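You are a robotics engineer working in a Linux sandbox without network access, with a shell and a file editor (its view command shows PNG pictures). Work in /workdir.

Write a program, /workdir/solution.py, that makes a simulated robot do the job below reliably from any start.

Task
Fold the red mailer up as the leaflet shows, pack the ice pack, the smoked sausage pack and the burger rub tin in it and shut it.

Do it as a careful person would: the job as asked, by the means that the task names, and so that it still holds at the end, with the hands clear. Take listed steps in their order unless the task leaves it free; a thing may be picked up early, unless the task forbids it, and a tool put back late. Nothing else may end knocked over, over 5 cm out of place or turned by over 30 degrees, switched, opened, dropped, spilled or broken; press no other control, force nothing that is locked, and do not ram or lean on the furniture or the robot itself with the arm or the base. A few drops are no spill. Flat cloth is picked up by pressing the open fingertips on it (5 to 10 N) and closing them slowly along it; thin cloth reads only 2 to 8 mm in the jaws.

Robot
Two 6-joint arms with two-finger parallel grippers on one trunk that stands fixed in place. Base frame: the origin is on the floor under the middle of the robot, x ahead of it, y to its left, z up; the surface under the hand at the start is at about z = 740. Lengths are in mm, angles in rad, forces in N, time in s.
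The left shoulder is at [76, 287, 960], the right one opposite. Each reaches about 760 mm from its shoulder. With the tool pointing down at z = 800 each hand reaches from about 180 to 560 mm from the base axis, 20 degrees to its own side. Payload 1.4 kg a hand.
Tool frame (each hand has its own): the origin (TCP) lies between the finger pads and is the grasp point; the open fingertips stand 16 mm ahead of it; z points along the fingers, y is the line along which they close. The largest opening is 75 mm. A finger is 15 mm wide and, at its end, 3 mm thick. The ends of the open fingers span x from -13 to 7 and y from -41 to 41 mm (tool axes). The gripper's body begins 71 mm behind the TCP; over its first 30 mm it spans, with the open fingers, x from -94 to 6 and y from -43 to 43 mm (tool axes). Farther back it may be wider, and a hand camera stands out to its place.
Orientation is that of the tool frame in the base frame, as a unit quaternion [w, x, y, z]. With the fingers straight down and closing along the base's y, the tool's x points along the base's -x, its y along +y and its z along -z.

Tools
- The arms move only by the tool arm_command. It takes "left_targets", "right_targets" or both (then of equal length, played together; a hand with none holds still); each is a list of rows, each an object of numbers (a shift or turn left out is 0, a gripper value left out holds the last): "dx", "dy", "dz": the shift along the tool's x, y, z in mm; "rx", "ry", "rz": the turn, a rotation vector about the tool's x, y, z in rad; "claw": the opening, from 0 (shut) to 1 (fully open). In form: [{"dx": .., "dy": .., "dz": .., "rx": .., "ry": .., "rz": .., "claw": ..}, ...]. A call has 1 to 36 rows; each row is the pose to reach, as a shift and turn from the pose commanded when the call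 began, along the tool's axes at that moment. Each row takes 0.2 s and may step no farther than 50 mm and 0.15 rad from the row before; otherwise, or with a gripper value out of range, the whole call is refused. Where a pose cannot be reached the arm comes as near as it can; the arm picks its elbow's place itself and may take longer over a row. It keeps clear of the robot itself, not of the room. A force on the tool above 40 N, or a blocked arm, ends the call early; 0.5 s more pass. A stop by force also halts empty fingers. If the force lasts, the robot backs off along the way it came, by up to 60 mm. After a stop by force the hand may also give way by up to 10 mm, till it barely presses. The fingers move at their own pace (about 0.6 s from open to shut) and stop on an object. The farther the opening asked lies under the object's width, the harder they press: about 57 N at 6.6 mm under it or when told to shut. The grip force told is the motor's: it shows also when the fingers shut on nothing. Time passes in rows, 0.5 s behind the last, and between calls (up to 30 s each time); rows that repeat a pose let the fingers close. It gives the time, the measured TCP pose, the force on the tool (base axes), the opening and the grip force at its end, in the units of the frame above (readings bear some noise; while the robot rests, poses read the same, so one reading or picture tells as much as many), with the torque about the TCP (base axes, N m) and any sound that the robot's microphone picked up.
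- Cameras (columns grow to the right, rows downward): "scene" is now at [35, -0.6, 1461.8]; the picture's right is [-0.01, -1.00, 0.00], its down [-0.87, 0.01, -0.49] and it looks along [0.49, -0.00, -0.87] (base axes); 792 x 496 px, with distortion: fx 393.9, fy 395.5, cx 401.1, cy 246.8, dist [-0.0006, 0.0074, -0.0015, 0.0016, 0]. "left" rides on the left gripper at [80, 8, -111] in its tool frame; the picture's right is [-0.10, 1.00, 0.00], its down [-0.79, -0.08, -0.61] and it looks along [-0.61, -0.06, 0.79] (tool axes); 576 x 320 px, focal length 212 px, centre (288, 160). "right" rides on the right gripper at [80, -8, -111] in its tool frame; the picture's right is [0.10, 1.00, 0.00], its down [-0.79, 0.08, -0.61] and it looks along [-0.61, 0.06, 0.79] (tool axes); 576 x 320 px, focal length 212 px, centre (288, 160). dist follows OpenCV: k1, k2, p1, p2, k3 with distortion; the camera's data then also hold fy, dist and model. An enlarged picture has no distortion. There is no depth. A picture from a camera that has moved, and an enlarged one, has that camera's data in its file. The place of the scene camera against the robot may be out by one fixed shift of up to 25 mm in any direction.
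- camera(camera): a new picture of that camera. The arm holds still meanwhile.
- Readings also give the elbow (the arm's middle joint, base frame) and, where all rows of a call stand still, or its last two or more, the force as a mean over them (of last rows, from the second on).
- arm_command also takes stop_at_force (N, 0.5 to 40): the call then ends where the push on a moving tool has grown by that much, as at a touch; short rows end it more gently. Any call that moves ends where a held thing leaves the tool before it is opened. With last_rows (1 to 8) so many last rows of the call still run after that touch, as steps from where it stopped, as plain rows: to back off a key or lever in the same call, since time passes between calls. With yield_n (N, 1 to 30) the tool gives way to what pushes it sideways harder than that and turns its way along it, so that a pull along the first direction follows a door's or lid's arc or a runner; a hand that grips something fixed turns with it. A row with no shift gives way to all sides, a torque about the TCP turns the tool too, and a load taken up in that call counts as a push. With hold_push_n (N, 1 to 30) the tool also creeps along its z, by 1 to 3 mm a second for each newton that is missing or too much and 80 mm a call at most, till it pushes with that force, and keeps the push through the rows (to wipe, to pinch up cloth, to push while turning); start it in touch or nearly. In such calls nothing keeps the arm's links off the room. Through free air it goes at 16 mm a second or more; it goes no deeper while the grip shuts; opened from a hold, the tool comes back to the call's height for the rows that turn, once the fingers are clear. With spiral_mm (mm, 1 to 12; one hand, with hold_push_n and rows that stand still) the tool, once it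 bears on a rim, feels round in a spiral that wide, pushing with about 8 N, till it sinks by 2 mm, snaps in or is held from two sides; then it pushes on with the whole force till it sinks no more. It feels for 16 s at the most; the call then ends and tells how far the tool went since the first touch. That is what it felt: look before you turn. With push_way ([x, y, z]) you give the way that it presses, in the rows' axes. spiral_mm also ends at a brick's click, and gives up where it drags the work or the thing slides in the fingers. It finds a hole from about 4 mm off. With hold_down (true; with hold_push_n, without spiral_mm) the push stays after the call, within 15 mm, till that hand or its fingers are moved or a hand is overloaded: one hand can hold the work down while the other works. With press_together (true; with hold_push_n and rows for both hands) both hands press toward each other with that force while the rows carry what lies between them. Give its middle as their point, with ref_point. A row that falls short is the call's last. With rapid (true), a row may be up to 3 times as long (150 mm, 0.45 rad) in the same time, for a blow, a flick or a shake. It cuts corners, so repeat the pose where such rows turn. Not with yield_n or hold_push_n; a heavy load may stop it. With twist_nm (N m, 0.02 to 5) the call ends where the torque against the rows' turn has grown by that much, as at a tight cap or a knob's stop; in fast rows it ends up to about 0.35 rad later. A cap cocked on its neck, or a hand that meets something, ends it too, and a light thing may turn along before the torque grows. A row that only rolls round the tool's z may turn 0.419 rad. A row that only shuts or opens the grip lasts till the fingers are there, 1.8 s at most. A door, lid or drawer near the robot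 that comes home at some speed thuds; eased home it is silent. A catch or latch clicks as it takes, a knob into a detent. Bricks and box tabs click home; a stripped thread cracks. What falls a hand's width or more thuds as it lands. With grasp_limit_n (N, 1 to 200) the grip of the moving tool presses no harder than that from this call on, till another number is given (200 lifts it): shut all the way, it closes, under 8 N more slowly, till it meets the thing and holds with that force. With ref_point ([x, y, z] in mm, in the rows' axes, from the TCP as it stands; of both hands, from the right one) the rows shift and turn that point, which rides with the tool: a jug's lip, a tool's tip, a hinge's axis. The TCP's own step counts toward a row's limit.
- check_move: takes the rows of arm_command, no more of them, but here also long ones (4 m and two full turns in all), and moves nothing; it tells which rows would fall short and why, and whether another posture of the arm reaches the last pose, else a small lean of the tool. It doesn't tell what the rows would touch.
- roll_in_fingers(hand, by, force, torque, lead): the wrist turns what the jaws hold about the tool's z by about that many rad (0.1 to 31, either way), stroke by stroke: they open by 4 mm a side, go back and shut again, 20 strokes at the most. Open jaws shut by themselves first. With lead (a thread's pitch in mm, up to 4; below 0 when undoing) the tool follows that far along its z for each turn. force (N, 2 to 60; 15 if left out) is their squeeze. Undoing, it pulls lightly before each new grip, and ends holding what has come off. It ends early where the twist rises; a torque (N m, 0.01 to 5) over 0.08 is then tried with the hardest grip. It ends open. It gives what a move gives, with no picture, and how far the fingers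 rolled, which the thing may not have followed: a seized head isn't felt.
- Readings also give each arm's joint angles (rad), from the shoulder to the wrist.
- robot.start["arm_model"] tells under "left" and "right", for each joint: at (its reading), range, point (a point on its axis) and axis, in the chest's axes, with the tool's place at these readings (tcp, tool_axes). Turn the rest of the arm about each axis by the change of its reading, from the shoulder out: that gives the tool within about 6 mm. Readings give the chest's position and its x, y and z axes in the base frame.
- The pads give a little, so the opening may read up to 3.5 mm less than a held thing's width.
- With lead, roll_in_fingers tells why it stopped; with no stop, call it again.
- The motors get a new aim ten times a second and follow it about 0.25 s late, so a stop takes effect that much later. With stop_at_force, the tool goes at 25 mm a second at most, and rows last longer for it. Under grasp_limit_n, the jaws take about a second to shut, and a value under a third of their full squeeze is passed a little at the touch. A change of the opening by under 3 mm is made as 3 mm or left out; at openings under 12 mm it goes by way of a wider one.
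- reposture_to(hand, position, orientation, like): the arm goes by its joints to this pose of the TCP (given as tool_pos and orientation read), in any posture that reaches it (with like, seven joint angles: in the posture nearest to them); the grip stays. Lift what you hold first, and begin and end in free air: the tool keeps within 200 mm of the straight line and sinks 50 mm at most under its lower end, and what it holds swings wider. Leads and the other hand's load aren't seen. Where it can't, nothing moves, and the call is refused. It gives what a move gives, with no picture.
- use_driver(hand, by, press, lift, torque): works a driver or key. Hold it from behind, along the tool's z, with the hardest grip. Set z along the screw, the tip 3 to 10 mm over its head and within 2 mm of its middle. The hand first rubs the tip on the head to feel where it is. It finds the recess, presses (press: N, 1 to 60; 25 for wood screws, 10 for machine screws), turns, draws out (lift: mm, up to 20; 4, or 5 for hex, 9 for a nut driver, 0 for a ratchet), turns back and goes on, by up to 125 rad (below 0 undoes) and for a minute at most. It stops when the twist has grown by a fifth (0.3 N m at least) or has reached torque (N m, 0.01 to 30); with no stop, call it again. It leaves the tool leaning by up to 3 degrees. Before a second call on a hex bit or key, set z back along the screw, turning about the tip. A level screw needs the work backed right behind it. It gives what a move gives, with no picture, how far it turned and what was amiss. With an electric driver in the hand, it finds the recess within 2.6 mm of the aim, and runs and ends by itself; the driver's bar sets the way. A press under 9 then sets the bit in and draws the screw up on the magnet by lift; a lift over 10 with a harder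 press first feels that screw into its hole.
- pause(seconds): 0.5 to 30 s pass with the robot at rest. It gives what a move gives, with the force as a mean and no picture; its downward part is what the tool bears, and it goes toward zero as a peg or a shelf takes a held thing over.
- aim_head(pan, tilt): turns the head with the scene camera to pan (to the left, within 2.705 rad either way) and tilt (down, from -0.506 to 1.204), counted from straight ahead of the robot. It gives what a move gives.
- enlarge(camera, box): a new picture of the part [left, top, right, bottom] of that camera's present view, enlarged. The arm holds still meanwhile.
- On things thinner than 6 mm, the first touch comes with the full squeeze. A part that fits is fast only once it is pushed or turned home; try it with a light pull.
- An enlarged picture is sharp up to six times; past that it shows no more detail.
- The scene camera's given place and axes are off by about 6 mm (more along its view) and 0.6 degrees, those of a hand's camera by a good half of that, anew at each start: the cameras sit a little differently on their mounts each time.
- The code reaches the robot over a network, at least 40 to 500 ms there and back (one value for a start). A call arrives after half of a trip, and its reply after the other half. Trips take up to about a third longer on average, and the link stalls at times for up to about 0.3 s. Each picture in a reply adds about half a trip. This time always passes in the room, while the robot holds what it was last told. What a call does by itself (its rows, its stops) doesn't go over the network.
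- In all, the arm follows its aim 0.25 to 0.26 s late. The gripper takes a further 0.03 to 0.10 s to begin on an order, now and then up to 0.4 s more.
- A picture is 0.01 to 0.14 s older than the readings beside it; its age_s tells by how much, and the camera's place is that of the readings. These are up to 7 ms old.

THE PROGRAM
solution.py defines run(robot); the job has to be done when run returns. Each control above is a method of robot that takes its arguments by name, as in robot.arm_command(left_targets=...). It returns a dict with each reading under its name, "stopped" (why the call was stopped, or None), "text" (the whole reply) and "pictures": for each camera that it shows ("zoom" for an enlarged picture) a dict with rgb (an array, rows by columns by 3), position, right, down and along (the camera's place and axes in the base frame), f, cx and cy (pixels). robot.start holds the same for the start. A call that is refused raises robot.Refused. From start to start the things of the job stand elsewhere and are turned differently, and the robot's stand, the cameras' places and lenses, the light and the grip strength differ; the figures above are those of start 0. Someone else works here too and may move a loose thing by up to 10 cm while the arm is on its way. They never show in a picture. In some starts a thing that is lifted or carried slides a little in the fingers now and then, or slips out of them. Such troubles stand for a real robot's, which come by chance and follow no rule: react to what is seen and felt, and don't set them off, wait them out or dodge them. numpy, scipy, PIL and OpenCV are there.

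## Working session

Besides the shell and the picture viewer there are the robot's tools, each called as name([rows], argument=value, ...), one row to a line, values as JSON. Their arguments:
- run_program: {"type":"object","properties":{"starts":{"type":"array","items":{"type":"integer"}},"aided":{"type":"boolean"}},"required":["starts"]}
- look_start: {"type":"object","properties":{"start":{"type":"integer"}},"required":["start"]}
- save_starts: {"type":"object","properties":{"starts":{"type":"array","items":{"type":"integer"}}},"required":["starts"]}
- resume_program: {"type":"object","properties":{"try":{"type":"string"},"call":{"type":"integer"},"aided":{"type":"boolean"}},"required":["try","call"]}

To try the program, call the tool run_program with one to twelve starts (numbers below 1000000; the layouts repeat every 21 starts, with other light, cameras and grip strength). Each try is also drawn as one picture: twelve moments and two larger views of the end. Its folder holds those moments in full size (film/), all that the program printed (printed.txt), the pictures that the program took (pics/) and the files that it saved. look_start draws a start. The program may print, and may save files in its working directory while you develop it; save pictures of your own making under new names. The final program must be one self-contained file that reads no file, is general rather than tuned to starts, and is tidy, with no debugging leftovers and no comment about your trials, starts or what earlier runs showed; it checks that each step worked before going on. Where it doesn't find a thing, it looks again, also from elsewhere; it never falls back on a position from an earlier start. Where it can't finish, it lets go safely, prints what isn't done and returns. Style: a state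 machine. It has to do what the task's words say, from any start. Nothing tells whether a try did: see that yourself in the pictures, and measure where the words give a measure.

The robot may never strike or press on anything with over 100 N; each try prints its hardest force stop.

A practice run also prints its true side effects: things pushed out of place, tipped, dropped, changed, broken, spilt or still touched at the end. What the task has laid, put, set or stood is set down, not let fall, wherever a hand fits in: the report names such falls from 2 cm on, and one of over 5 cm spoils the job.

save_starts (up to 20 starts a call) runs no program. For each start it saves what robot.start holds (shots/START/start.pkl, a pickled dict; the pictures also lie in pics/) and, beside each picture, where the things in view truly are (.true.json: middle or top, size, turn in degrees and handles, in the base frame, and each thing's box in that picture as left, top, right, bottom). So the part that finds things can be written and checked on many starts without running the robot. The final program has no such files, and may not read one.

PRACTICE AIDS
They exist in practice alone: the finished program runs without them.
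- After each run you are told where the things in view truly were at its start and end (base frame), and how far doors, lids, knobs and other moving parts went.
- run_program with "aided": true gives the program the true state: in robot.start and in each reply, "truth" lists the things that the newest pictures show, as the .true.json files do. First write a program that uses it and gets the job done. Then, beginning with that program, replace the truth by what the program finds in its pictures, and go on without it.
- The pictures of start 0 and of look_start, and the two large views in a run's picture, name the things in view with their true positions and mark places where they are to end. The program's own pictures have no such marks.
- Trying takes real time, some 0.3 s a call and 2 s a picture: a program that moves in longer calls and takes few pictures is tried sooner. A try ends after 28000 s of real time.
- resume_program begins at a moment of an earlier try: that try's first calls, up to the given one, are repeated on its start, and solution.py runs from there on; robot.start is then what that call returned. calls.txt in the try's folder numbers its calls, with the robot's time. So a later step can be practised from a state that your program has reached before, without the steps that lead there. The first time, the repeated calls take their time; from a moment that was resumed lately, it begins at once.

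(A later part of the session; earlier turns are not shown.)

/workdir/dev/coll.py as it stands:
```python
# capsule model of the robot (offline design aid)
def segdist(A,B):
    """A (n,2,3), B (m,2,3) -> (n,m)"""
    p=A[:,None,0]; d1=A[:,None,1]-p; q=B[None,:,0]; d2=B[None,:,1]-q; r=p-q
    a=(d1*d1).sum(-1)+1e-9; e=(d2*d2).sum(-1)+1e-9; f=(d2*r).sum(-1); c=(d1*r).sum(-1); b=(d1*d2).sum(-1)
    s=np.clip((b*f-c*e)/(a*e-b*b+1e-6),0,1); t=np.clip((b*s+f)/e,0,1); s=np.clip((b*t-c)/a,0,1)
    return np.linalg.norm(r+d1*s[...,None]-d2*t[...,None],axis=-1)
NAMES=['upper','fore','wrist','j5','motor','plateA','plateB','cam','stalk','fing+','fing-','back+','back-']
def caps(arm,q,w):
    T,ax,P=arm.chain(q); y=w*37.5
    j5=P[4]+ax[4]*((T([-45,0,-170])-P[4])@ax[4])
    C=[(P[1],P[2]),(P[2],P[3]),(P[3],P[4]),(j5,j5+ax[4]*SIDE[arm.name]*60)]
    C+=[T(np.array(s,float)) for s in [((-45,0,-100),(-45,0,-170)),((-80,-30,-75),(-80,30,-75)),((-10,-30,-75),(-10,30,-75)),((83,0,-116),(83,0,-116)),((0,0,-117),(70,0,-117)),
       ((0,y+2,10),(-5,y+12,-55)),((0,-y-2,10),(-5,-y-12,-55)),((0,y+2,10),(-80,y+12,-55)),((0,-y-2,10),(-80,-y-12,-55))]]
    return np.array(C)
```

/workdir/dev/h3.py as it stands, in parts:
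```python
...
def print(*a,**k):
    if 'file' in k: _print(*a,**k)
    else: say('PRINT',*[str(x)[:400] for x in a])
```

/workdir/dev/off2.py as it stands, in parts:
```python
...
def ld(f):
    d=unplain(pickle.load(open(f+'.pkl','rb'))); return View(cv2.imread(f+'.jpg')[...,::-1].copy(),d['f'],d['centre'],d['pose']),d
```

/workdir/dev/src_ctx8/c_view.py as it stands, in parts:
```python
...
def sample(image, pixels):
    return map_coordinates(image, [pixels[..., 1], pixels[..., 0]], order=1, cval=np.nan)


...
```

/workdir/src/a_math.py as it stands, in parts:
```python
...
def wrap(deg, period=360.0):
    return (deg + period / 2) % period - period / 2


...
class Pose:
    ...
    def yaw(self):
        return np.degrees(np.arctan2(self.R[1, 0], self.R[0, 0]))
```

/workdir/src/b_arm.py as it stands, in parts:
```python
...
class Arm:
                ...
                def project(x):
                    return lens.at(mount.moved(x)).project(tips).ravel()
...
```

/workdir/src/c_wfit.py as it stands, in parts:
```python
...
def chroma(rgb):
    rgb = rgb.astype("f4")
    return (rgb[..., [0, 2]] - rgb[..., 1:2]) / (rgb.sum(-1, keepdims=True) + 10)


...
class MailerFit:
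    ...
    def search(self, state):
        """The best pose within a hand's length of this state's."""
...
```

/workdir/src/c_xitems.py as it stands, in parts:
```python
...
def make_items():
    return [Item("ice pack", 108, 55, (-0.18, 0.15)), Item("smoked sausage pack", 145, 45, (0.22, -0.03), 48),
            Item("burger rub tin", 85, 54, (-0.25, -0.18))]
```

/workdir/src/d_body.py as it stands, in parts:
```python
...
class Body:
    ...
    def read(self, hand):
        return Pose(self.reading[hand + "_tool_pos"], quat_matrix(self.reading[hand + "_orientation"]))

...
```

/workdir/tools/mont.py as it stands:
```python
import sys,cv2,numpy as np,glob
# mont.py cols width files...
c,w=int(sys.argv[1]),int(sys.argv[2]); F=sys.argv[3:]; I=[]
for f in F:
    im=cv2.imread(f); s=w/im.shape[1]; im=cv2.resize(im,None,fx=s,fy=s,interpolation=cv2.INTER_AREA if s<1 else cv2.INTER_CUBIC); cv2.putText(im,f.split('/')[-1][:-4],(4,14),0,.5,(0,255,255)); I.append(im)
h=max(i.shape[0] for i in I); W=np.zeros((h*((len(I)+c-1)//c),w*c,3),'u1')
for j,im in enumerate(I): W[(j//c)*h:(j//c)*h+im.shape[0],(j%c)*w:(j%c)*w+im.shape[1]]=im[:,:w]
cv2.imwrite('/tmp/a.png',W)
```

```bash
cd /workdir; cat src/h_run.py src/e_hand.py src/d_body.py
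```

```text
# ---------------------------------------------------------------- the state machine

# Each state, in the order of the job: the state to go on from if it didn't work, and how often it may be tried.
STATES = {
    "survey": (None, 3),
    "clear": (None, 2),
    "square": (None, 2),
    "lift_front": (None, 3),
    "grip_front": ("lift_front", 3),
    "crease_back": (None, 3),
    "stand_front": (None, 2),
    "front_ear right": (None, 3),
    "raise_back": (None, 3),
    "back_ear right": (None, 3),
    "lift_side right": (None, 4),
    "change_hands": (None, 1),
    "back_ear left": (None, 3),
    "front_ear left": (None, 3),
    "lift_side left": (None, 4),
    "centre": (None, 1),
    "clamp": (None, 1),
    "flatten_wing right": (None, 3),
    "raise_side right": (None, 2),
    "roll_side right": (None, 1),
    "lock_side right": (None, 1),
    "leave_side right": (None, 1),
    "hold_side right": (None, 1),
    "unclamp left": (None, 1),
    "raise_side left": (None, 2),
    "roll_side left": (None, 1),
    "lock_side left": (None, 1),
    "leave_side left": (None, 1),
    "leave_sides": (None, 1),
    "pack ice": (None, 5),
    "pack sausage": (None, 5),
    "pack tin": (None, 5),
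    "hold_front left": (None, 1),
    "fold_tuck": (None, 3),
    "press_tuck": (None, 2),
    "turn_wing right": (None, 2),
    "press_wing right": (None, 2),
    "release left": (None, 1),
    "hold_front right": (None, 1),
    "turn_wing left": (None, 2),
    "press_wing left": (None, 2),
    "release right": (None, 1),
    "lower_lid": (None, 4),
    "shut": ("lower_lid", 3),
    "press_home": ("lower_lid", 3),
}


class Machine:
    def __init__(self, robot):
        self.robot, self.job = robot, Job(robot)
        self.to_do, self.tries = list(STATES), Counter()

    def enter(self, state):
        subjects = dict(zip(HANDS + ("ice", "sausage", "tin"), self.job.hands + self.job.items))
        step, *words = state.split()
        try:
            return getattr(self.job, step)(*[subjects[word] for word in words])
        except (OutOfReach, self.robot.Refused) as trouble:
            print("%s: %s" % (state, trouble))
            self.job.withdraw([hand for hand in self.job.hands if hand is not self.job.holder])
            return False

    def advance(self):
        """Do the next state. Tells whether the job can go on."""
        state, order = self.to_do[0], list(STATES)
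        fallback, limit = STATES[state]
        self.tries[state] += 1
        if self.enter(state):
            self.to_do.pop(0)
            return True
        self.to_do = order[order.index(fallback or state):]
        return self.tries[state] < limit


def run(robot):
    machine = Machine(robot)
    while machine.to_do:
        if not machine.advance():
            machine.job.withdraw(machine.job.hands)
            print("Not done: " + ", ".join(machine.to_do))
            return
    print("The mailer is folded, packed and shut.")


# ---------------------------------------------------------------- a hand at the mailer

TIP = vec(0, 0, 16)                 # between the fingertips, in the tool's frame
HEEL = vec(6, 0, 16)                # the fingertips' corner on the camera's side
PALM = vec(6, 0, -71)               # the palm's edge on the camera's side
ACROSS = rz(-90) @ DOWN             # fingers down, closing along U, camera outward


class Spot:
    """The tool's point `at` on a place of the mailer's frame, with the tool's axes, opening and push."""

    def __init__(self, place, R, at=TIP, width=None, force=(0, 0, 0), lever=None):
        self.place, self.R, self.at = vec(*place), R, vec(*at)
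        self.width, self.force, self.lever = width, vec(*force), lever

    def but(self, by=(0, 0, 0), **changes):
        spot = copy(self)
        spot.__dict__.update(changes)
        spot.place = spot.place + by
        return spot

    def free(self, by=(0, 0, 0), **changes):
        return self.but(by, force=np.zeros(3), **changes)

    def drawn_back(self, length, **changes):
        return self.free(-self.R[:, 2] * length, **changes)


class Flap:
    """A panel that turns about a crease, with the tool's axes that point at it when it stands upright."""

    def __init__(self, hinge, out, length, R):
        self.hinge, self.out, self.length, self.upright = vec(*hinge), out, length, R
        self.axis = np.cross(out, UP)
        self.inward = -np.sign(R[:, 1] @ out)

    def R(self, turn):
        return expm(self.axis * np.radians(turn)) @ self.upright

    def way(self, angle):
        return self.out * cosd(angle) + UP * sind(angle)

    def point(self, angle, r=None):
        return self.hinge + UP * CARD / 2 + self.way(angle) * (self.length if r is None else r)

    def inner_tip(self, width):
        return TIP + V * self.inward * width / 2

    def outer_pad(self, width, depth):
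        return HEEL - V * self.inward * width / 2 + depth * self.upright[2]

    def gripped(self, angle, r, width=0, force=(0, 0, 0)):
        return Spot(self.point(angle, r), self.R(angle - 90), HEEL, width, force)


class Hand:
    """One hand at work. Spots are given as for the left hand; the right hand mirrors them."""

    def __init__(self, body, mailer, name):
        self.body, self.mailer, self.name = body, mailer, name
        self.mirror, self.load = np.diag([1.0, SIDE[name], 1.0]), None
        self.parking = self.own(Pose([265, 505, 1000], rz(45) @ ry(-14) @ rz(-65) @ DOWN))

    def own(self, pose):
        return Pose(self.mirror @ pose.p, self.mirror @ pose.R @ self.mirror)

    def goal(self, spot):
        M, frame = self.mirror, self.mailer.pose
        R = M @ spot.R @ M
        return Goal(frame * Pose(M @ spot.place - R @ M @ spot.at, R), spot.width, frame.R @ M @ spot.force,
                    M @ (spot.at if spot.lever is None else spot.lever))

    def place(self, at=TIP):
        return self.mirror @ self.mailer.pose.inv()(self.body.pose(self.name)(self.mirror @ at))

    def part(self, panel):
        return self.name + " " + panel

    def angle(self, panel):
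        return self.mailer.angles[self.part(panel)]

    def holds(self, width):
        """Whether the jaws stand as they do on a thing of that width."""
        return max(width - 7, 0.8) < self.width() < width + 3.5

    def width(self):
        return self.body.width(self.name)

    def aimed(self):
        return self.body.goal[self.name].pose

    def move(self, *spots, step=20, rest=0, **options):
        goals = [self.goal(s) if isinstance(s, Spot) else s for s in spots]
        return self.body.move(step, rest, **{self.name: goals}, **options)

    def wait(self, rows):
        self.jaws(self.body.goal[self.name].width, rows)

    def jaws(self, width, rest=2, **options):
        self.body.stay(self.name, width, rest + 1, options)

    def settle(self):
        self.body.settle(**{self.name: self.aimed()})

    def let_go(self, width, back, lean=0):
        """Take the push off, open, and draw back along the fingers."""
        pose = self.aimed()
        self.move(pose, step=12)
        self.jaws(width)
        self.move(Pose(pose.p - pose.R[:, 2] * back, ry(-lean) @ pose.R), step=25)

    def park(self, width=None):
        pose = self.aimed()
        if width is None and np.linalg.norm(pose.p - self.parking.p) < 20:
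            return
        high = pose.shifted(0, SIDE[self.name] * 50, max(0.0, TABLE + 130 - pose.p[2]))
        self.move(high, Goal(self.parking, width), step=45)

    def sweep(self, path, legs, step=14, most=2.0, tries=3):
        """Push a panel along path(angle); the soft arm's lag tells how much more or less force that takes."""
        gain, arm = 1.0, self.body.arm[self.name]
        for k, leg in enumerate(legs + [legs[-1][-1:]] * tries):
            spots = [path(angle) for angle in leg]
            self.move(*[s.but(force=s.force * gain) for s in spots], step=step)
            end = spots[-1]
            lag = (end.place - self.place(end.at)) @ unit(end.force)
            self.note("sweep %d lag %.1f f %.1f" % (leg[-1], lag, gain * np.linalg.norm(end.force)), end.at)
            if k >= len(legs) - 1 and lag < 1.5:
                break
            point = self.body.pose(self.name)(self.mirror @ end.at)
            levers = self.mailer.pose.R @ self.mirror @ unit(end.force) @ arm.jacobian(self.body.joints(self.name), point)[1][:3]
            give = (levers ** 2 / Arm.STIFFNESS).sum()
            gain = np.clip(gain + 0.8 * lag / give / np.linalg.norm(end.force), 0.4, most)
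        return lag

    def stroke(self, flap, angle, top, press=20, squeeze=12):
        """Bend a flat flap up: one fingertip stands behind its crease, the other catches its edge and rolls up."""
        at, middle, start = flap.inner_tip(75), flap.inner_tip(8), flap.R(-2)
        spot = Spot(flap.hinge + flap.out * min(-3, flap.length * cosd(angle) - 71) + UP * 2.3, start, at, 75)
        above = [spot.but(UP * 90)] if self.place(at)[2] > 70 else []
        self.move(*above, spot.but(UP * (9 + flap.length * sind(angle))), step=40)
        self.settle()
        self.move(spot, spot.but(force=-UP * 9, lever=middle), step=8)
        self.move(spot.but(at=flap.inner_tip(37 + flap.length * cosd(angle) / 2), width=30, force=-UP * 9, lever=middle),
                  step=6, rest=3, grasp_limit_n=7)
        at = flap.inner_tip(self.width())
        self.note("shut", at)
        spot = Spot(self.place(at), start, at, 30, -UP * press, middle)
        self.move(spot, step=6)
        self.move(spot.but(width=26, force=spot.force - flap.out * squeeze * 0.2), step=6, rest=2, grasp_limit_n=squeeze)
        spot = spot.but(width=26, force=spot.force - flap.out * squeeze * 0.4, lever=None)
        self.move(spot.but(R=flap.R(3)), spot.but(R=flap.R(top + 2)), step=10, rest=15)
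        self.note("top", at)
        self.move(spot.but(R=flap.R(top + 2), width=75), spot.but(R=flap.R(top), width=75, force=-UP * 3), step=10, rest=2)
        spot = spot.free(at=flap.inner_tip(75), width=75)
        self.move(spot.but(UP * 25, R=flap.R(top * 0.9)), spot.but(UP * 60 + flap.out * 5, R=flap.R(5)))

    def grab(self, flap, angle, turn):
        """Take a raised flap by its faces, righting it as the jaws shut. Gives the fingertips' distance from the crease."""
        R, depth = flap.R(turn), min(24, (flap.point(angle)[2] - 5) / cosd(turn))

        def jam(a):
            return 3 + depth / np.tan(np.radians(a - turn))

        wide = jam(angle) + 16
        spot = Spot(flap.point(angle), R, flap.outer_pad(wide, depth), wide)
        self.move(spot.but(flap.way(turn) * 5).drawn_back(depth + 20), step=30)
        self.settle()
        self.move(spot.but(flap.way(turn) * 5), spot, step=10)
        self.move(spot.but(at=flap.outer_pad(jam(angle), depth), width=0), step=10, rest=1, grasp_limit_n=15)
        self.note("jam")
        self.move(*[Spot(flap.point(a), R, flap.outer_pad(jam(a), depth), 0, -UP * 2)
                    for a in np.linspace(angle, 90 + turn, 7)[1:]], step=10, rest=2, grasp_limit_n=30)
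        self.note("grab")
        return flap.length - depth


# ---------------------------------------------------------------- moving and looking

class Goal:
    """A pose of the tool, its opening in mm, and the force with which its point `at` pushes there."""

    def __init__(self, pose, width=None, force=(0, 0, 0), at=(0, 0, 0)):
        self.pose, self.width = pose, width
        self.wrench = np.r_[force, np.cross(pose.R @ at, force)].astype(float)


class Body:
    """The robot, moved by the tools' true poses."""

    def __init__(self, robot):
        self.robot = robot
        self.reading = robot.start
        self.arm = {h: Arm(h, robot.start) for h in HANDS}
        self.command = {h: self.read(h) for h in HANDS}
        self.posture = {h: self.joints(h) for h in HANDS}
        self.goal = {h: Goal(self.pose(h), self.width(h)) for h in HANDS}
        self.clicks, self.stopped = 0, ""
        self.head_turn, self.head_shift = np.eye(3), np.zeros(3)

    def read(self, hand):
        return Pose(self.reading[hand + "_tool_pos"], quat_matrix(self.reading[hand + "_orientation"]))

    def joints(self, hand):
        return np.array(self.reading[hand + "_joint angles"])[JOINTS]

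    def pose(self, hand):
        return self.arm[hand].true_pose(self.joints(hand), self.read(hand))

    def width(self, hand):
        return self.reading[hand + "_grip_width"]

    def recalibrate(self, hand):
        arm = self.arm[hand]
        arm.calibrate()
        self.goal[hand].pose = arm.true_pose(self.posture[hand], self.command[hand])

    def move(self, step=30.0, rest=0, **paths):
        """Lead the hands through their goals (or poses), together, by at most step mm a row."""
        options = {k: paths.pop(k) for k in list(paths) if k not in HANDS}
        paths = {h: p if isinstance(p, list) else [p] for h, p in paths.items()}
        rows, now, q = {h: [] for h in paths}, dict(self.goal), dict(self.posture)
        for leg in range(max(map(len, paths.values()))):
            ends = {h: p[min(leg, len(p) - 1)] for h, p in paths.items()}
            ends = {h: copy(e) if isinstance(e, Goal) else Goal(e) for h, e in ends.items()}
            ways = {h: ends[h].pose.minus(now[h].pose) for h in paths}
            count = max(max(np.linalg.norm(w[:3]) / step, np.linalg.norm(w[3:]) / min(0.12, step / 100),
                            np.linalg.norm(ends[h].wrench[:3] - now[h].wrench[:3]) / 5) for h, w in ways.items())
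            count = max(1, int(np.ceil(count)))
            for h, end in ends.items():
                if end.width is None:
                    end.width = now[h].width
                for t in np.arange(1, count + 1) / count:
                    between = Goal(now[h].pose.moved(ways[h] * t), now[h].width + (end.width - now[h].width) * t)
                    between.wrench = now[h].wrench + (end.wrench - now[h].wrench) * t
                    aim, q[h] = self.arm[h].aim(between.pose, q[h], between.wrench)
                    rows[h].append((aim, q[h], between))
                now[h] = end
        return self.play({h: r + r[-1:] * rest for h, r in rows.items()}, options)

    def stay(self, hand, width, rows, options):
        """Hold a hand still for some rows, with its jaws going to that opening."""
        goal = copy(self.goal[hand])
        goal.width = width
        return self.play({hand: [(self.command[hand], self.posture[hand], goal)] * rows}, options)

    def play(self, rows, options):
        """Send the rows. Card that shifts in the jaws stops a call too; the rest of its rows then follow."""
        rows, stops = self.refined(rows, 48), 0
        while any(rows.values()):
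            done = min(36, max(map(len, rows.values())))
            whole = self.send({h: r[:done] for h, r in rows.items()}, options)
            if not whole:
                row, stops = re.search(r"row (\d+)", self.stopped), stops + 1
                if "left the tool" not in self.stopped or stops > 4:
                    return False
                done = (int(row[1]) if row else done) - 1
            rows = self.refined({h: r[done:] for h, r in rows.items()}, 48 if whole else 10)
        return True

    def refined(self, rows, first_step):
        """The rows, with more of them wherever a step would be too long for the robot."""
        last, fine, step = dict(self.command), {h: [] for h in rows}, first_step
        for together in zip(*rows.values()):
            ways = {h: row[0].minus(last[h]) for h, row in zip(rows, together)}
            count = int(max(max(np.linalg.norm(w[:3]) / step, np.linalg.norm(w[3:]) / 0.145) for w in ways.values())) + 1
            for h, (aim, q, goal) in zip(rows, together):
                fine[h] += [(last[h].moved(ways[h] * k / count), q, goal) for k in range(1, count + 1)]
                last[h], step = aim, 48
        return fine

    def row(self, hand, pose, width):
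        local = self.command[hand].inv() * pose
        row = dict(zip(("dx", "dy", "dz", "rx", "ry", "rz"), np.r_[local.p, logm(local.R)].round(6).tolist()))
        return dict(row, claw=float(np.clip(width / 75, 0, 1)))

    def reaches(self, hand, poses, spare=6):
        """Whether the open hand can go through these poses, with some degrees to spare in every joint."""
        arm, q, rows = self.arm[hand], MID_POSTURE, []
        try:
            for pose in poses:
                aim, q = arm.aim(pose, q, np.zeros(6))
                if min((q - arm.limits[:, 0]).min(), (arm.limits[:, 1] - q).min(), q[2] - 0.4) < np.radians(spare):
                    return False
                rows.append(self.row(hand, aim, 75))
        except OutOfReach:
            return False
        return "short" not in self.robot.check_move(**{hand + "_targets": rows})["text"]

    def send(self, rows, options):
        """One call. A stop takes the push off both hands, so the hand that holds the work is pressed down again."""
        targets = {h + "_targets": [self.row(h, pose, goal.width) for pose, _, goal in poses] for h, poses in rows.items()}
        if any(np.abs(pose.minus(self.command[h])).max() > 1e-3 for h in rows for pose, _, _ in rows[h]):
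            verdict = self.robot.check_move(**targets)["text"]
            if "short" in verdict:
                raise OutOfReach(verdict)
        reply = self.reading = self.robot.arm_command(**targets, **options)
        self.clicks += reply["text"].partition("heard")[2].split("\n")[0].count("click")
        for h, poses in rows.items():
            self.command[h], self.posture[h], self.goal[h] = poses[-1]
        if not reply["stopped"] and "out of reach" not in reply["text"]:
            return True
        held = {h: self.goal[h] for h in HANDS if h not in rows}
        for h in HANDS:
            self.resync(h)
        if held:
            self.move(10, **held, **{h: self.goal[h] for h in rows})
        self.stopped = reply["stopped"] or ""
        return False

    def resync(self, hand):
        """After a stop the robot's aim is known only roughly: set it to where the hand is."""
        pose = self.command[hand] = self.read(hand)
        self.posture[hand], self.goal[hand] = self.joints(hand), Goal(self.pose(hand), self.goal[hand].width)
        with suppress(self.robot.Refused):
            self.reading = self.robot.reposture_to(
                hand=hand, position=pose.p.tolist(), orientation=np.roll(Rotation.from_matrix(pose.R).as_quat(), 1).tolist(),
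                like=self.reading[hand + "_joint angles"])

    def settle(self, **goals):
        """Take out what the joints' friction leaves between the free hands and their goals."""
        for _ in range(3):
            misses = {h: g.minus(self.pose(h)) for h, g in goals.items()}
            misses = {h: m for h, m in misses.items() if np.linalg.norm(m[:3]) > 1.5}
            if not misses:
                return
            self.move(**{h: self.goal[h].pose.shifted(np.clip(0.7 * m[:3], -6, 6)) for h, m in misses.items()})

    def scene(self, around=None):
        """A picture of the scene camera, enlarged on the given points if any."""
        if around is None:
            picture = self.robot.camera(camera="scene")["pictures"]["scene"]
        else:
            pixels = self.whole.project(np.asarray(around, float))
            size = np.array(self.whole.rgb.shape[1::-1])
            low, high = np.clip(pixels.min(0) - 8, 0, size - 40), np.clip(pixels.max(0) + 8, 40, size)
            picture = self.robot.enlarge(camera="scene", box=[int(v) for v in np.r_[low, high]])["pictures"]["zoom"]
        view = View.of(picture)
        view.pose = Pose(view.pose.p + self.head_shift, view.pose.R @ self.head_turn)
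        if around is None:
            self.whole = view
        return view

    def hand_view(self, hand):
        """A picture of a hand's camera, at the camera's true pose."""
        view = View.of(self.robot.camera(camera=hand)["pictures"][hand])
        mount = self.read(hand).inv() * view.pose
        view = view.at(self.pose(hand) * self.arm[hand].true_mount(mount))
        view.mount = mount
        return view
```

```bash
cd /workdir; cat dev/h3.py; cat dev/off2.py; ls runs/06[347]*/ | grep -E "_(bur|ice|smo)\.pkl" | wc -l; cat src/c_view.py | sed -n 1,80p
```

```text
import json, pickle, time, traceback, base64, zlib, sys
np.set_printoptions(precision=1, suppress=True, linewidth=220)
LOG = open('log.txt', 'w')
def say(*a): print(*a, file=LOG, flush=True)
TN={'front':'front wall','back':'back wall','lid':'lid','tuck':'tuck flap'}
for _h in HANDS: TN.update({_h+' front ear':_h+' front ear',_h+' back ear':_h+' back ear',_h+' outer':_h+' outer wall',_h+' top':_h+' wall top',_h+' inner':_h+' inner wall',_h+' wing':_h+' lid wing'})
def short(n): return ''.join(w[0].upper() for w in n.split()[:-1])+n.split()[-1]
class Spy:
    def __init__(s, robot):
        s._r = robot; s.start = robot.start; s.Refused = robot.Refused; s.T = {}; s.n = 0; s.clock = 0; s.new={}; s.said={}; s.off=Pose(np.zeros(3),np.eye(3)); s.note(robot.start)
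    def note(s, r):
        if r.get('truth'): s.new = {t['name'].replace('red mailer ', ''): t for t in r['truth']}; s.T.update(s.new)
        s.clock = r.get('clock', s.clock)
    def __getattr__(s, name):
        f = getattr(s._r, name)
        def g(**k):
            s.n += 1; r = f(**k); s.note(r)
            if r.get('stopped'): say('  STOP', s.n, r['stopped'].replace('stopped in row','').replace('the held thing left the tool; the commanded pose is now the measured one','LEFT'))
            extra = [l[:300] for l in r['text'].split('\n') if 'sound' in l or 'heard' in l or 'of reach' in l]
            if extra: say('  TEXT', s.n, ' '.join(extra)[:160])
            return r
        return g
    def angles(s): return {k:s.T[t]['now'] for k,t in TN.items() if t in s.T}
    def box(s): m=s.T['red mailer']; return s.off*Pose([*m['centre'][:2],740],rz(m['yaw']+90))
    def item(s,name): t=s.T[name]; return s.off*Pose([*t['centre'][:2],740],rz(t['yaw']))
    def tab(s,h):
        a=s.angles()
        if h+' inner' not in a: return ''
        p=panel_pose(h+' inner',a)([35,SIDE[h]*252.5,1.4])
        return 'o%.1f t%.1f i%.1f tab %.1f,%.1f'%(a[h+' outer'],a[h+' top'],a[h+' inner'],abs(p[1]),p[2])
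    def changes(s):
        if 'red mailer' not in s.T: return ''
        m=s.T['red mailer']; now={short(k):round(v) for k,v in s.angles().items()}; out=[]
            if abs(v-s.said.get(k,0))>=2: out.append('%s=%d'%(k,v)); s.said[k]=v
        b=s.box(); p=np.array([*b.p[:2],m['centre'][2]-740,b.yaw(),m.get('tilt') or 0])
        if np.abs(p-s.said.get('@',0)).max()>=1.5: out.append('@%d,%d,%d,%d t%d'%tuple(p)); s.said['@']=p
        for k in ('ice pack','smoked sausage pack','burger rub tin'):
            if k in s.T:
                t=s.T[k]; b=s.item(k); p=np.array([*b.p[:2],t['centre'][2]-740,b.yaw(),t.get('tilt') or 0])
                if np.abs(p-s.said.get(k,0)).max()>=2.5: out.append(k[:3]+'@%d,%d,%d,%d t%d'%tuple(p)); s.said[k]=p
        return ' '.join(out)
def save(name, view): cv2.imwrite(name + '.jpg', view.rgb[..., ::-1], [cv2.IMWRITE_JPEG_QUALITY, 95])
def plain(o):
    if isinstance(o,dict): return {k:plain(v) for k,v in o.items() if k not in('robot','pictures','truth','last','fit','sightings','tip_sightings','text') and not (k in('body','mailer') and 'flat_place' not in o) and not (k in HANDS and 'flat_place' in o)}
    if isinstance(o,(list,tuple)): return type(o)(plain(v) for v in o)
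    if isinstance(o,View): return {'__c':'View',**plain(dict(o.__dict__,rgb=np.zeros_like(o.rgb) if o.rgb is not None else None))}
    if type(o).__name__ in globals() and hasattr(o,'__dict__') and not isinstance(o,Counter): return {'__c':type(o).__name__,**plain(o.__dict__)}
    return o
def unplain(o):
    if isinstance(o,dict):
        d={k:unplain(v) for k,v in o.items() if k!='__c'}
        if '__c' not in o: return d
        c=globals()[o['__c']]; r=c.__new__(c); r.__dict__.update(d); return r
    if isinstance(o,(list,tuple)): return type(o)(unplain(v) for v in o)
    return o
def fmt(v): return ','.join('%.0f'%a for a in v)
def hand_note(s,tag,at=TIP):
    b=s.body; M=s.mirror; g=M@s.mailer.pose.inv()(s.aimed()(M@at)); p=s.place(at)
    say(b.robot.n,s.name[0],tag,'at',fmt(p),'err',fmt(p-g),'F',fmt(M@s.mailer.pose.R.T@b.reading[s.name+'_wrist_force']),'w%.0f/%.0f'%(s.width(),b.reading[s.name+'_grasp_force']),'|',b.robot.changes())
Hand.note=hand_note
_look=Sight.look
def look(s,expected=None,slack=1.0):
    r=s.body.robot; m=s.mailer; _look(s,expected,slack); fit,guess,spread,state=s.last; t=''
    true=None
    if 'red mailer' in r.T:
        b,a=r.box(),r.angles(); true=np.r_[b.p[:2],b.yaw(),[a.get(c,0) for c in CREASES]]; e=state-true; e[2]=wrap(e[2])
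        t='d%.1f,%.1f,%.1f '%tuple(e[:3])+' '.join('%s%+.0f'%(short(c),e[3+k]) for k,c in enumerate(CREASES) if abs(e[3+k])>3.5)
    else: t=' '.join('%s=%d'%(short(c),m.angles[c]) for c in (expected or {}))+' @%s,%.0f'%(fmt(state[:2]),state[2])
    v=fit.view; save('%04d_scene'%r.n,v); pickle.dump(dict(pose=plain(v.pose),f=v.f,centre=v.centre,guess=guess,spread=spread,state=state,true=true,colour=s.table_colour,tilt=r.T.get('red mailer',{}).get('tilt')),open('%04d_scene.pkl'%r.n,'wb'))
    say(r.n,'look',t,'ag%.2f'%fit.agreement(state),'|',r.changes())
Sight.look=look
def _wrap_after(name):
    f=getattr(Sight,name)
    def g(s,*a):
        o=f(s,*a); r=s.body.robot
        if 'red mailer' in r.T and s.mailer.pose is not None:
            r.off=Pose(np.zeros(3),np.eye(3)); r.off=s.mailer.pose*r.box().inv(); say(r.n,name,'off',r.off([400,0,0])-[400,0,0],'%.1f'%r.off.yaw())
        return o
    setattr(Sight,name,g)
_wrap_after('find_blank'); _wrap_after('recentre')
_search=Item.search
def search(s,view,colour,middle,reach,least):
    p=_search(s,view,colour,middle,reach,least); r=SPY[0]; t=''
    if p is not None and s.name in r.T: b=r.item(s.name); t='d%s,%.0f'%(fmt((p.p-b.p)[:2]),wrap(p.yaw()-b.yaw(),180))
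    say(r.n,'search',s.name[:3],'%.2f'%s.score,t,'' if p is None else '@%s,%.0f'%(fmt(p.p[:2]),p.yaw()))
    save('%04d_%s'%(r.n,s.name[:3]),view); pickle.dump(dict(pose=plain(view.pose),f=view.f,centre=view.centre,colour=colour,middle=middle,true=plain(r.item(s.name)) if s.name in r.T else None),open('%04d_%s.pkl'%(r.n,s.name[:3]),'wb'))
    return p
Item.search=search
_side=Sight.lid_from_side
def side(s,hand):
    a=_side(s,hand); v=s.side; del s.side; n=s.body.robot.n; save('%04d_side'%n,v); pickle.dump(dict(pose=plain(v.pose),f=v.f,centre=v.centre,state=s.mailer.state()),open('%04d_side.pkl'%n,'wb')); return a
Sight.lid_from_side=side
SPY=[None]
def run(robot):
    r=SPY[0]=Spy(robot)
    try:
        m=Machine(r)
        key=round(robot.start['clock'],2) if RESUME else None
        if RESUME:
            ds=[pickle.loads(zlib.decompress(base64.b64decode(x))) for x in RESUME]
            d=min(ds,key=lambda d:np.abs(np.r_[d['j']]-np.r_[robot.start['left_joint angles'],robot.start['right_joint angles']]).sum())
    except Exception:
        if not RESUME: raise
        ds=[pickle.loads(zlib.decompress(base64.b64decode(x))) for x in RESUME]
        d=min(ds,key=lambda d:np.abs(np.r_[d['j']]-np.r_[robot.start['left_joint angles'],robot.start['right_joint angles']]).sum()); m=Machine.__new__(Machine); m.robot=r
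    try:
        if RESUME:
            j=m.job=unplain(d['x']); j.body.robot=r; j.__dict__.setdefault('holder',None); [h.__dict__.setdefault('load',None) for h in j.hands]; r.n,r.T,r.off=d['n'],d['T'],unplain(d['off']); r.changes(); j.left,j.right=j.hands
            for h in j.hands+[j.sight]: h.body,h.mailer=j.body,j.mailer
            order=list(STATES); m.to_do=order[order.index(FROM or d['next']):]; m.tries=Counter()
        k=0
        while m.to_do and m.to_do[0]!=UNTIL:
            st=m.to_do[0]; t0=time.process_time(); go=m.advance(); k+=1; ok=st not in m.to_do; b=m.job.body
            pickle.dump({'x':plain(m.job),'n':r.n,'T':r.T,'off':plain(r.off),'next':m.to_do and m.to_do[0],'j':list(b.reading['left_joint angles'])+list(b.reading['right_joint angles'])},open('ck%d.pk'%r.n,'wb'))
            say('==',st,'ok' if ok else 'FAILED','call',r.n,'t%.0f'%r.clock,'cpu%.0f'%(time.process_time()-t0))
            if not go: say('GAVE UP'); break
    except Exception: say('EXC',[l.strip()[-40:] for l in traceback.format_exc().split('\n') if 'line' in l][1:6],traceback.format_exc().split('\n')[-2][:400])
_print=print
def print(*a,**k):
    if 'file' in k: _print(*a,**k)
    else: say('PRINT',*[str(x)[:400] for x in a])
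import sys,pickle,glob,os
W='/workdir/'; _cwd=os.getcwd(); os.chdir('/tmp')
for f in sorted(glob.glob(W+'src/*.py'))+[W+'dev/h3.py',W+'dev/coll.py',W+'dev/chk.py']: exec(compile(open(f).read(),f[9:],'exec'))
os.chdir(_cwd)
START=pickle.load(open(W+'shots/5/start.pkl','rb')); ARMS={h:Arm(h,START) for h in HANDS}
def load(f):
    d=unplain(pickle.load(open(f[:-4]+'.pkl','rb'))); v=View(cv2.imread(f[:-4]+'.jpg')[...,::-1].copy(),d[1],d[2],d[0])
    return v,d[3],d[4],d[6]
def line(im,v,P,c,closed=False): cv2.polylines(im,[np.round(v.project(np.asarray(P,float))*8).astype('i4')],closed,c,1,cv2.LINE_AA,3)
Item.search=_search; print=_print
def ld(f):
    d=unplain(pickle.load(open(f+'.pkl','rb'))); return View(cv2.imread(f+'.jpg')[...,::-1].copy(),d['f'],d['centre'],d['pose']),d
582


# ---------------------------------------------------------------- pictures

class View:
    """An undistorted picture with the pose of its camera."""

    def __init__(self, rgb, f, centre, pose):
        self.rgb, self.f, self.centre, self.pose = rgb, np.asarray(f, float), np.asarray(centre, float), pose

    @classmethod
    def of(cls, picture):
        rgb, f = picture["rgb"], (picture["f"], picture.get("fy", picture["f"]))
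        centre = (picture["cx"], picture["cy"])
        if picture.get("dist") is not None:
            K = np.array([[f[0], 0, centre[0] - 0.5], [0, f[1], centre[1] - 0.5], [0, 0, 1]])
            rgb = cv2.undistort(rgb, K, np.asarray(picture["dist"], float))
        axes = np.array([picture["right"], picture["down"], picture["along"]]).T
        return cls(rgb, f, centre, Pose(picture["position"], Rotation.from_matrix(axes).as_matrix()))

    def at(self, pose):
        return View(self.rgb, self.f, self.centre, pose)

    def depth(self, points):
        return (points - self.pose.p) @ self.pose.R[:, 2]

    def project(self, points):
        local = (points - self.pose.p) @ self.pose.R
        return local[..., :2] / np.maximum(local[..., 2:], 1.0) * self.f + self.centre - 0.5

    def on_plane(self, pixels, z):
        flat = (np.asarray(pixels, float) + 0.5 - self.centre) / self.f
        rays = np.concatenate([flat, np.ones_like(flat[..., :1])], -1) @ self.pose.R.T
        return self.pose.p + rays * (z - self.pose.p[2]) / rays[..., 2:]

    def top_view(self, xs, ys, z):
        """The picture as it lies on a level plane: rows along x, columns along y."""
        X, Y = np.meshgrid(xs, ys, indexing="ij")
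        points = np.stack([X, Y, np.full(X.shape, z)], -1)
        pixels = self.project(points).astype("f4")
        pixels[self.depth(points) < 10] = -10
        return cv2.remap(self.rgb, pixels[..., 0], pixels[..., 1], cv2.INTER_LINEAR)


def redness(rgb):
    rgb = rgb.astype("f4")
    return (rgb[..., 0] - rgb[..., 1]) / (rgb[..., 0] + rgb[..., 1] + 20)


def sample(image, pixels):
    return map_coordinates(image, [pixels[..., 1], pixels[..., 0]], order=1, cval=np.nan)


# ---------------------------------------------------------------- the flat blank
# Mailer frame: origin in the middle of the floor, on the table; x to the lid, y to the left.

HALF_OUTLINE = [
    (325.7, 0), (325.7, 70), (324, 78.4), (319.3, 85.6), (312.1, 90.4), (303.7, 92.1), (264.5, 92.1),
    (264.5, 97.5), (256.6, 97.5), (236.8, 155.8), (192, 155.8), (174, 145.5), (159.5, 134.3), (146, 120),
    (139.5, 107.5), (137.8, 97.5), (134.9, 97.5), (134.9, 105), (132.7, 105), (130, 142), (116.7, 167.2),
    (74.5, 167.2), (70, 163), (70, 107), (67.9, 107), (67.9, 176.9), (63.5, 176.9), (60.4, 248.8),
    (-60.4, 248.8), (-63.5, 176.9), (-67.9, 176.9), (-67.9, 107), (-70, 107), (-70, 163), (-74.5, 167.2),
    (-116.7, 167.2), (-130, 142), (-132.7, 105), (-134.1, 105), (-134.1, 11), (-127, 8), (-123.5, 0)]
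OUTLINE = np.array(HALF_OUTLINE + [(x, -y) for x, y in HALF_OUTLINE[-2:0:-1]], float)


def outline_samples():
    """Points along the blank's free edges, and the way out of the card at each."""
    points, normals = [], []
    for a, b in zip(OUTLINE, np.roll(OUTLINE, -1, 0)):
        length = np.linalg.norm(b - a)
        if length < 7:
            continue
        along = (b - a) / length
        for t in np.linspace(2.5, length - 2.5, int(length / 5)):
            x, y = a + along * t
            in_slit = (64 < abs(x) < 72 and 100 < abs(y) < 168) or (130 < x < 141 and abs(y) < 115)
            on_tab = abs(y) > 248 and 20 < abs(x) < 51
            if not (in_slit or on_tab):
                points.append((x, y, CARD))
```

```bash
cd /workdir; cat > /tmp/hv.py <<'E'
exec(open('/workdir/dev/off2.py').read())
rows=[]
for f in sorted(glob.glob('runs/06[347]*/*_bur.pkl')+glob.glob('runs/06[347]*/*_ice.pkl')+glob.glob('runs/06[347]*/*_smo.pkl')):
    v,d=ld(f[:-4])
    if v.rgb.shape[:2]!=(320,576) or d['true'] is None: continue
    it=[i for i in make_items() if i.name[:3]==f[-7:-4]][0]
    p=it.search(v,d['colour'],d['middle'],(60,60),-1)
    t=d['true']
    pts=t(np.array([(a,b,18) for a in np.linspace(-.45,.45,15)*it.length for b in np.linspace(-.4,.4,9)*it.width]))
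    col=np.stack([sample(v.rgb[...,c].astype('f4'),v.project(pts)) for c in range(3)],-1)
    ring=t(np.array([(a*(it.length/2+25),b*(it.width/2+25),0) for a in (-1,-.5,0,.5,1) for b in (-1,1)]))
    tc=np.nanmedian(np.stack([sample(v.rgb[...,c].astype('f4'),v.project(ring)) for c in range(3)],-1),0)
    rows.append((f[-7:-4],f[5:-4],it.score,(p.p-t.p)[:2],wrap(p.yaw()-t.yaw(),180),np.nanmedian(chroma(col),0),np.nanmedian(col,0),chroma(tc),chroma(d['colour']),tc))
np.set_printoptions(precision=2,suppress=True,linewidth=200)
for r in sorted(rows,key=lambda r:(r[0],r[2])): print(r[1],'%.2f'%r[2],r[3].round(),'%.0f'%r[4],'item',r[5],r[6].round(),'tab',r[7],'scene',r[8])
E
python3 /tmp/hv.py | awk '{k=substr($1,length($1)-2); c[k]++; if (k=="bur"|| c[k]<=10) print}'; grep -n "def chroma" -A6 src/c_wfit.py; grep -n "def is_table" -A6 src/c_wfit.py
```

```text
067_start27/0762_bur 0.27 [-4.  2.] 0 item [-0.06 -0.04] [125. 148. 131.] tab [-0.04 -0.03] scene [-0.04 -0.05]
067_start27/0723_bur 0.27 [-4.  2.] 0 item [-0.06 -0.04] [124. 147. 130.] tab [-0.04 -0.04] scene [-0.04 -0.05]
067_start27/0749_bur 0.28 [-3. -4.] 0 item [-0.05 -0.04] [118. 139. 124.] tab [-0.04 -0.04] scene [-0.04 -0.05]
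067_start27/0142_bur 0.29 [-3.  1.] -1 item [-0.04 -0.03] [165. 184. 169.] tab [-0.04 -0.04] scene [-0.04 -0.05]
067_start27/0736_bur 0.29 [-3.  1.] 0 item [-0.05 -0.04] [128. 149. 134.] tab [-0.04 -0.04] scene [-0.04 -0.05]
067_start27/0158_bur 0.30 [-3.  1.] -1 item [-0.04 -0.03] [152. 171. 158.] tab [-0.04 -0.04] scene [-0.04 -0.05]
067_start27/0710_bur 0.30 [-3. -3.] 2 item [-0.06 -0.04] [111. 132. 117.] tab [-0.04 -0.04] scene [-0.04 -0.05]
067_start27/0126_bur 0.31 [-3.  1.] -1 item [-0.04 -0.03] [143. 157. 146.] tab [-0.04 -0.04] scene [-0.04 -0.05]
063_start6/0126_bur 0.71 [1. 4.] -1 item [-0.06 -0.08] [ 62. 102.  70.] tab [-0.04 -0.05] scene [-0.06 -0.04]
067_start25/0673_bur 0.74 [1. 2.] 2 item [-0.09 -0.1 ] [ 92. 124.  93.] tab [-0.04 -0.04] scene [-0.04 -0.05]
064_start2/0133_bur 0.74 [ 3. -1.] 1 item [-0.19 -0.17] [43. 75. 45.] tab [-0.01 -0.06] scene [-0.03 -0.05]
063_start6/0129_bur 0.76 [-2. -2.] -1 item [-0.2  -0.16] [52. 93. 59.] tab [-0.04 -0.05] scene [-0.06 -0.04]
067_start23/0131_bur 0.77 [4. 1.] -0 item [-0.24 -0.18] [39. 80. 49.] tab [-0.03 -0.05] scene [-0.04 -0.05]
067_start39/0748_bur 0.79 [-1. -1.] 1 item [-0.13 -0.12] [59. 93. 59.] tab [-0.04 -0.04] scene [-0.05 -0.04]
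067_start28/0677_bur 0.80 [ 2. -3.] -1 item [-0.15 -0.11] [ 66. 106.  77.] tab [-0.04 -0.03] scene [-0.05 -0.02]
064_start9/0720_bur 0.81 [ 5. -1.] 2 item [-0.15 -0.13] [52. 81. 55.] tab [-0.03 -0.05] scene [-0.03 -0.05]
064_start16/0693_bur 0.81 [3. 0.] 1 item [-0.18 -0.11] [ 58. 104.  75.] tab [-0.06 -0.02] scene [-0.05 -0.03]
067_start22/0716_bur 0.82 [-1. -1.] 1 item [-0.1  -0.07] [70. 94. 80.] tab [-0.05 -0.02] scene [-0.03 -0.04]
064_start12/0739_bur 0.82 [-2. -0.] -2 item [-0.14 -0.14] [56. 91. 58.] tab [-0.03 -0.05] scene [-0.04 -0.05]
067_start35/0701_bur 0.82 [ 0. -3.] 2 item [-0.16 -0.14] [56. 96. 61.] tab [-0.04 -0.05] scene [-0.03 -0.05]
064_start17/0710_bur 0.83 [ 1. -1.] -0 item [-0.15 -0.12] [50. 86. 58.] tab [-0.05 -0.03] scene [-0.05 -0.03]
067_start40/0128_bur 0.84 [1. 2.] -1 item [-0.13 -0.15] [57. 92. 58.] tab [-0.04 -0.05] scene [-0.03 -0.06]
063_start10/0777_bur 0.84 [ 3. -4.] 2 item [-0.19 -0.17] [48. 87. 53.] tab [-0.04 -0.05] scene [-0.03 -0.06]
063_start8/0124_bur 0.85 [2. 2.] -1 item [-0.18 -0.11] [ 53. 100.  69.] tab [-0.06 -0.02] scene [-0.05 -0.03]
063_start8/0731_bur 0.85 [4. 1.] -0 item [-0.17 -0.11] [49. 95. 66.] tab [-0.06 -0.02] scene [-0.05 -0.03]
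064_start10/0708_bur 0.85 [ 2. -1.] 2 item [-0.19 -0.17] [46. 85. 51.] tab [-0.04 -0.05] scene [-0.03 -0.06]
064_start11/0094_bur 0.86 [-2. -1.] 1 item [-0.23 -0.2 ] [36. 73. 40.] tab [-0.04 -0.06] scene [-0.04 -0.05]
063_start18/0793_bur 0.86 [ 1. -3.] 1 item [-0.16 -0.1 ] [54. 95. 67.] tab [-0.06 -0.02] scene [-0.05 -0.03]
064_start2/0703_bur 0.86 [ 5. -1.] 1 item [-0.16 -0.15] [51. 89. 54.] tab [-0.04 -0.05] scene [-0.03 -0.05]
063_start6/0132_bur 0.86 [-3. -1.] 1 item [-0.17 -0.14] [53. 94. 57.] tab [-0.04 -0.05] scene [-0.06 -0.04]
063_start0/0128_bur 0.87 [ 2. -1.] 0 item [-0.17 -0.14] [49. 85. 56.] tab [-0.04 -0.03] scene [-0.04 -0.04]
063_start7/0756_bur 0.87 [ 2. -5.] -0 item [-0.15 -0.14] [ 64. 105.  67.] tab [-0.03 -0.05] scene [-0.04 -0.04]
067_start40/0696_bur 0.87 [ 3. -1.] 0 item [-0.11 -0.13] [61. 86. 56.] tab [-0.04 -0.05] scene [-0.03 -0.06]
063_start6/0747_bur 0.87 [-7. -1.] -1 item [-0.11 -0.13] [65. 85. 55.] tab [-0.04 -0.05] scene [-0.06 -0.04]
063_start0/0760_bur 0.89 [-2. -1.] 1 item [-0.16 -0.13] [45. 79. 51.] tab [-0.04 -0.04] scene [-0.04 -0.04]
063_start3/0124_bur 0.89 [-2. -0.] 1 item [-0.17 -0.14] [55. 99. 62.] tab [-0.05 -0.05] scene [-0.05 -0.04]
064_start3/0128_bur 0.89 [-2. -0.] 1 item [-0.17 -0.15] [ 55. 101.  63.] tab [-0.05 -0.05] scene [-0.05 -0.04]
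064_start3/0739_bur 0.91 [-0.  0.] -1 item [-0.12 -0.12] [59. 88. 60.] tab [-0.05 -0.05] scene [-0.05 -0.04]
067_start23/0691_bur 0.92 [ 5. -1.] 1 item [-0.18 -0.16] [52. 96. 59.] tab [-0.04 -0.05] scene [-0.04 -0.05]
067_start24/0718_bur 0.93 [-3. -1.] -0 item [-0.17 -0.14] [50. 87. 55.] tab [-0.04 -0.05] scene [-0.04 -0.05]
064_start1/0718_bur 0.93 [-1. -1.] 2 item [-0.16 -0.12] [46. 83. 56.] tab [-0.06 -0.03] scene [-0.05 -0.04]
067_start24/0126_bur 0.93 [-2. -4.] -0 item [-0.11 -0.12] [62. 93. 65.] tab [-0.05 -0.05] scene [-0.04 -0.05]
063_start1/0739_bur 0.93 [-1. -1.] 0 item [-0.16 -0.12] [49. 83. 56.] tab [-0.05 -0.03] scene [-0.05 -0.04]
064_start11/0685_bur 0.93 [1. 0.] 1 item [-0.13 -0.16] [47. 76. 46.] tab [-0.04 -0.06] scene [-0.04 -0.05]
067_start29/0126_bur 0.94 [3. 2.] 0 item [-0.18 -0.16] [ 61. 111.  69.] tab [-0.04 -0.05] scene [-0.04 -0.05]
067_start21/0126_bur 0.95 [ 3. -2.] 0 item [-0.18 -0.14] [45. 83. 54.] tab [-0.04 -0.03] scene [-0.03 -0.03]
067_start21/0711_bur 0.95 [-1.  0.] 1 item [-0.16 -0.13] [47. 85. 55.] tab [-0.04 -0.03] scene [-0.03 -0.03]
067_start29/0690_bur 0.96 [5. 0.] 1 item [-0.16 -0.15] [ 56. 102.  63.] tab [-0.04 -0.05] scene [-0.04 -0.05]
064_start15/0732_bur 0.96 [-1.  2.] -2 item [-0.15 -0.14] [57. 94. 61.] tab [-0.03 -0.04] scene [-0.07 -0.01]
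067_start34/0733_bur 0.96 [ 2. -3.] -0 item [-0.18 -0.16] [47. 88. 53.] tab [-0.03 -0.04] scene [-0.04 -0.05]
064_start11/0682_bur 0.96 [0. 1.] 1 item [-0.14 -0.16] [52. 86. 52.] tab [-0.04 -0.06] scene [-0.04 -0.05]
064_start5/0751_bur 0.97 [-4.  0.] 0 item [-0.12 -0.13] [60. 90. 60.] tab [-0.05 -0.05] scene [-0.06 -0.02]
067_start34/0753_bur 0.97 [ 1. -4.] -0 item [-0.17 -0.16] [49. 88. 54.] tab [-0.04 -0.05] scene [-0.04 -0.05]
064_start15/0126_bur 0.98 [-0. -1.] -1 item [-0.15 -0.14] [57. 95. 63.] tab [-0.03 -0.04] scene [-0.07 -0.01]
063_start4/0765_bur 0.98 [1. 2.] 2 item [-0.18 -0.13] [47. 85. 57.] tab [-0.06 -0.03] scene [-0.04 -0.04]
064_start5/0126_bur 0.99 [-2. -2.] -0 item [-0.18 -0.15] [46. 86. 53.] tab [-0.04 -0.04] scene [-0.06 -0.02]
067_start34/0602_ice 0.97 [-5. 10.] 0 item [-0.14  0.13] [ 76. 131. 182.] tab [-0.04 -0.05] scene [-0.04 -0.05]
064_start10/0605_ice 0.97 [ 2. -4.] 1 item [-0.11  0.1 ] [101. 157. 206.] tab [-0.04 -0.05] scene [-0.03 -0.06]
063_start10/0674_ice 0.97 [ 2. -3.] 1 item [-0.12  0.11] [ 87. 142. 188.] tab [-0.04 -0.05] scene [-0.03 -0.06]
064_start15/0094_ice 0.99 [-1. -1.] 0 item [-0.15  0.13] [ 74. 139. 198.] tab [-0.01 -0.04] scene [-0.07 -0.01]
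067_start35/0094_ice 1.02 [-1. -5.] 1 item [-0.16  0.14] [ 84. 168. 234.] tab [-0.04 -0.04] scene [-0.03 -0.05]
064_start14/0094_ice 1.02 [-1. -5.] 2 item [-0.19  0.16] [ 60. 139. 208.] tab [-0.06 -0.03] scene [-0.07 -0.02]
064_start15/0658_ice 1.03 [-0.  2.] 1 item [-0.15  0.13] [ 73. 137. 194.] tab [-0.03 -0.04] scene [-0.07 -0.01]
064_start5/0094_ice 1.04 [-5. -7.] 1 item [-0.13  0.11] [ 81. 133. 184.] tab [-0.01 -0.04] scene [-0.06 -0.02]
067_start39/0678_ice 1.05 [-6.  2.] 0 item [-0.15  0.13] [ 72. 136. 188.] tab [-0.05 -0.05] scene [-0.05 -0.04]
067_start21/0638_ice 1.06 [-3.  1.] -0 item [-0.14  0.14] [ 71. 131. 185.] tab [-0.04 -0.03] scene [-0.03 -0.03]
064_start11/0647_smo 0.77 [-2.  0.] 1 item [ 0.24 -0.06] [92. 44. 35.] tab [-0.02 -0.06] scene [-0.04 -0.05]
067_start34/0698_smo 0.92 [ 2. -3.] -2 item [ 0.25 -0.04] [107.  51.  43.] tab [-0.03 -0.05] scene [-0.04 -0.05]
067_start35/0127_smo 0.94 [2. 2.] 1 item [ 0.24 -0.06] [117.  56.  45.] tab [-0.04 -0.06] scene [-0.03 -0.05]
064_start9/0128_smo 0.96 [1. 2.] 3 item [ 0.23 -0.05] [129.  62.  51.] tab [-0.03 -0.05] scene [-0.03 -0.05]
064_start9/0685_smo 1.04 [-2.  2.] 2 item [ 0.14 -0.05] [136.  77.  64.] tab [-0.03 -0.05] scene [-0.03 -0.05]
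067_start22/0681_smo 1.04 [-2.  0.] 1 item [ 0.13 -0.03] [120.  63.  59.] tab [-0.05 -0.03] scene [-0.03 -0.04]
067_start35/0666_smo 1.05 [2. 2.] 1 item [ 0.24 -0.06] [112.  54.  43.] tab [-0.04 -0.06] scene [-0.03 -0.05]
063_start7/0721_smo 1.05 [0. 1.] -1 item [ 0.16 -0.05] [129.  75.  64.] tab [-0.02 -0.05] scene [-0.04 -0.04]
067_start22/0128_smo 1.06 [-2.  0.] -1 item [ 0.18 -0.03] [106.  52.  47.] tab [-0.05 -0.03] scene [-0.03 -0.04]
063_start2/0663_smo 1.06 [-3.  4.] -2 item [ 0.12 -0.05] [137.  95.  81.] tab [-0.02 -0.06] scene [-0.03 -0.05]
59:def chroma(rgb):
60-    rgb = rgb.astype("f4")
61-    return (rgb[..., [0, 2]] - rgb[..., 1:2]) / (rgb.sum(-1, keepdims=True) + 10)
62-
63-
64-def is_table(rgb, colour, tolerance=0.04):
65-    return (np.linalg.norm(chroma(rgb) - chroma(colour), axis=-1) < tolerance) & (rgb.sum(-1) > 0.35 * colour.sum())
64:def is_table(rgb, colour, tolerance=0.04):
65-    return (np.linalg.norm(chroma(rgb) - chroma(colour), axis=-1) < tolerance) & (rgb.sum(-1) > 0.35 * colour.sum())
66-
67-
68-class MailerFit:
69-    """Fits the mailer's state to a picture, by its outline on the table and by its tan cut edges."""
70-
```

```bash
cd /workdir; python3 tools/mont.py 2 1400 runs/067_start27/0126_bur.jpg runs/067_start27/0710_bur.jpg runs/063_start6/0126_bur.jpg runs/067_start25/0673_bur.jpg
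```

```text
(no output)
```

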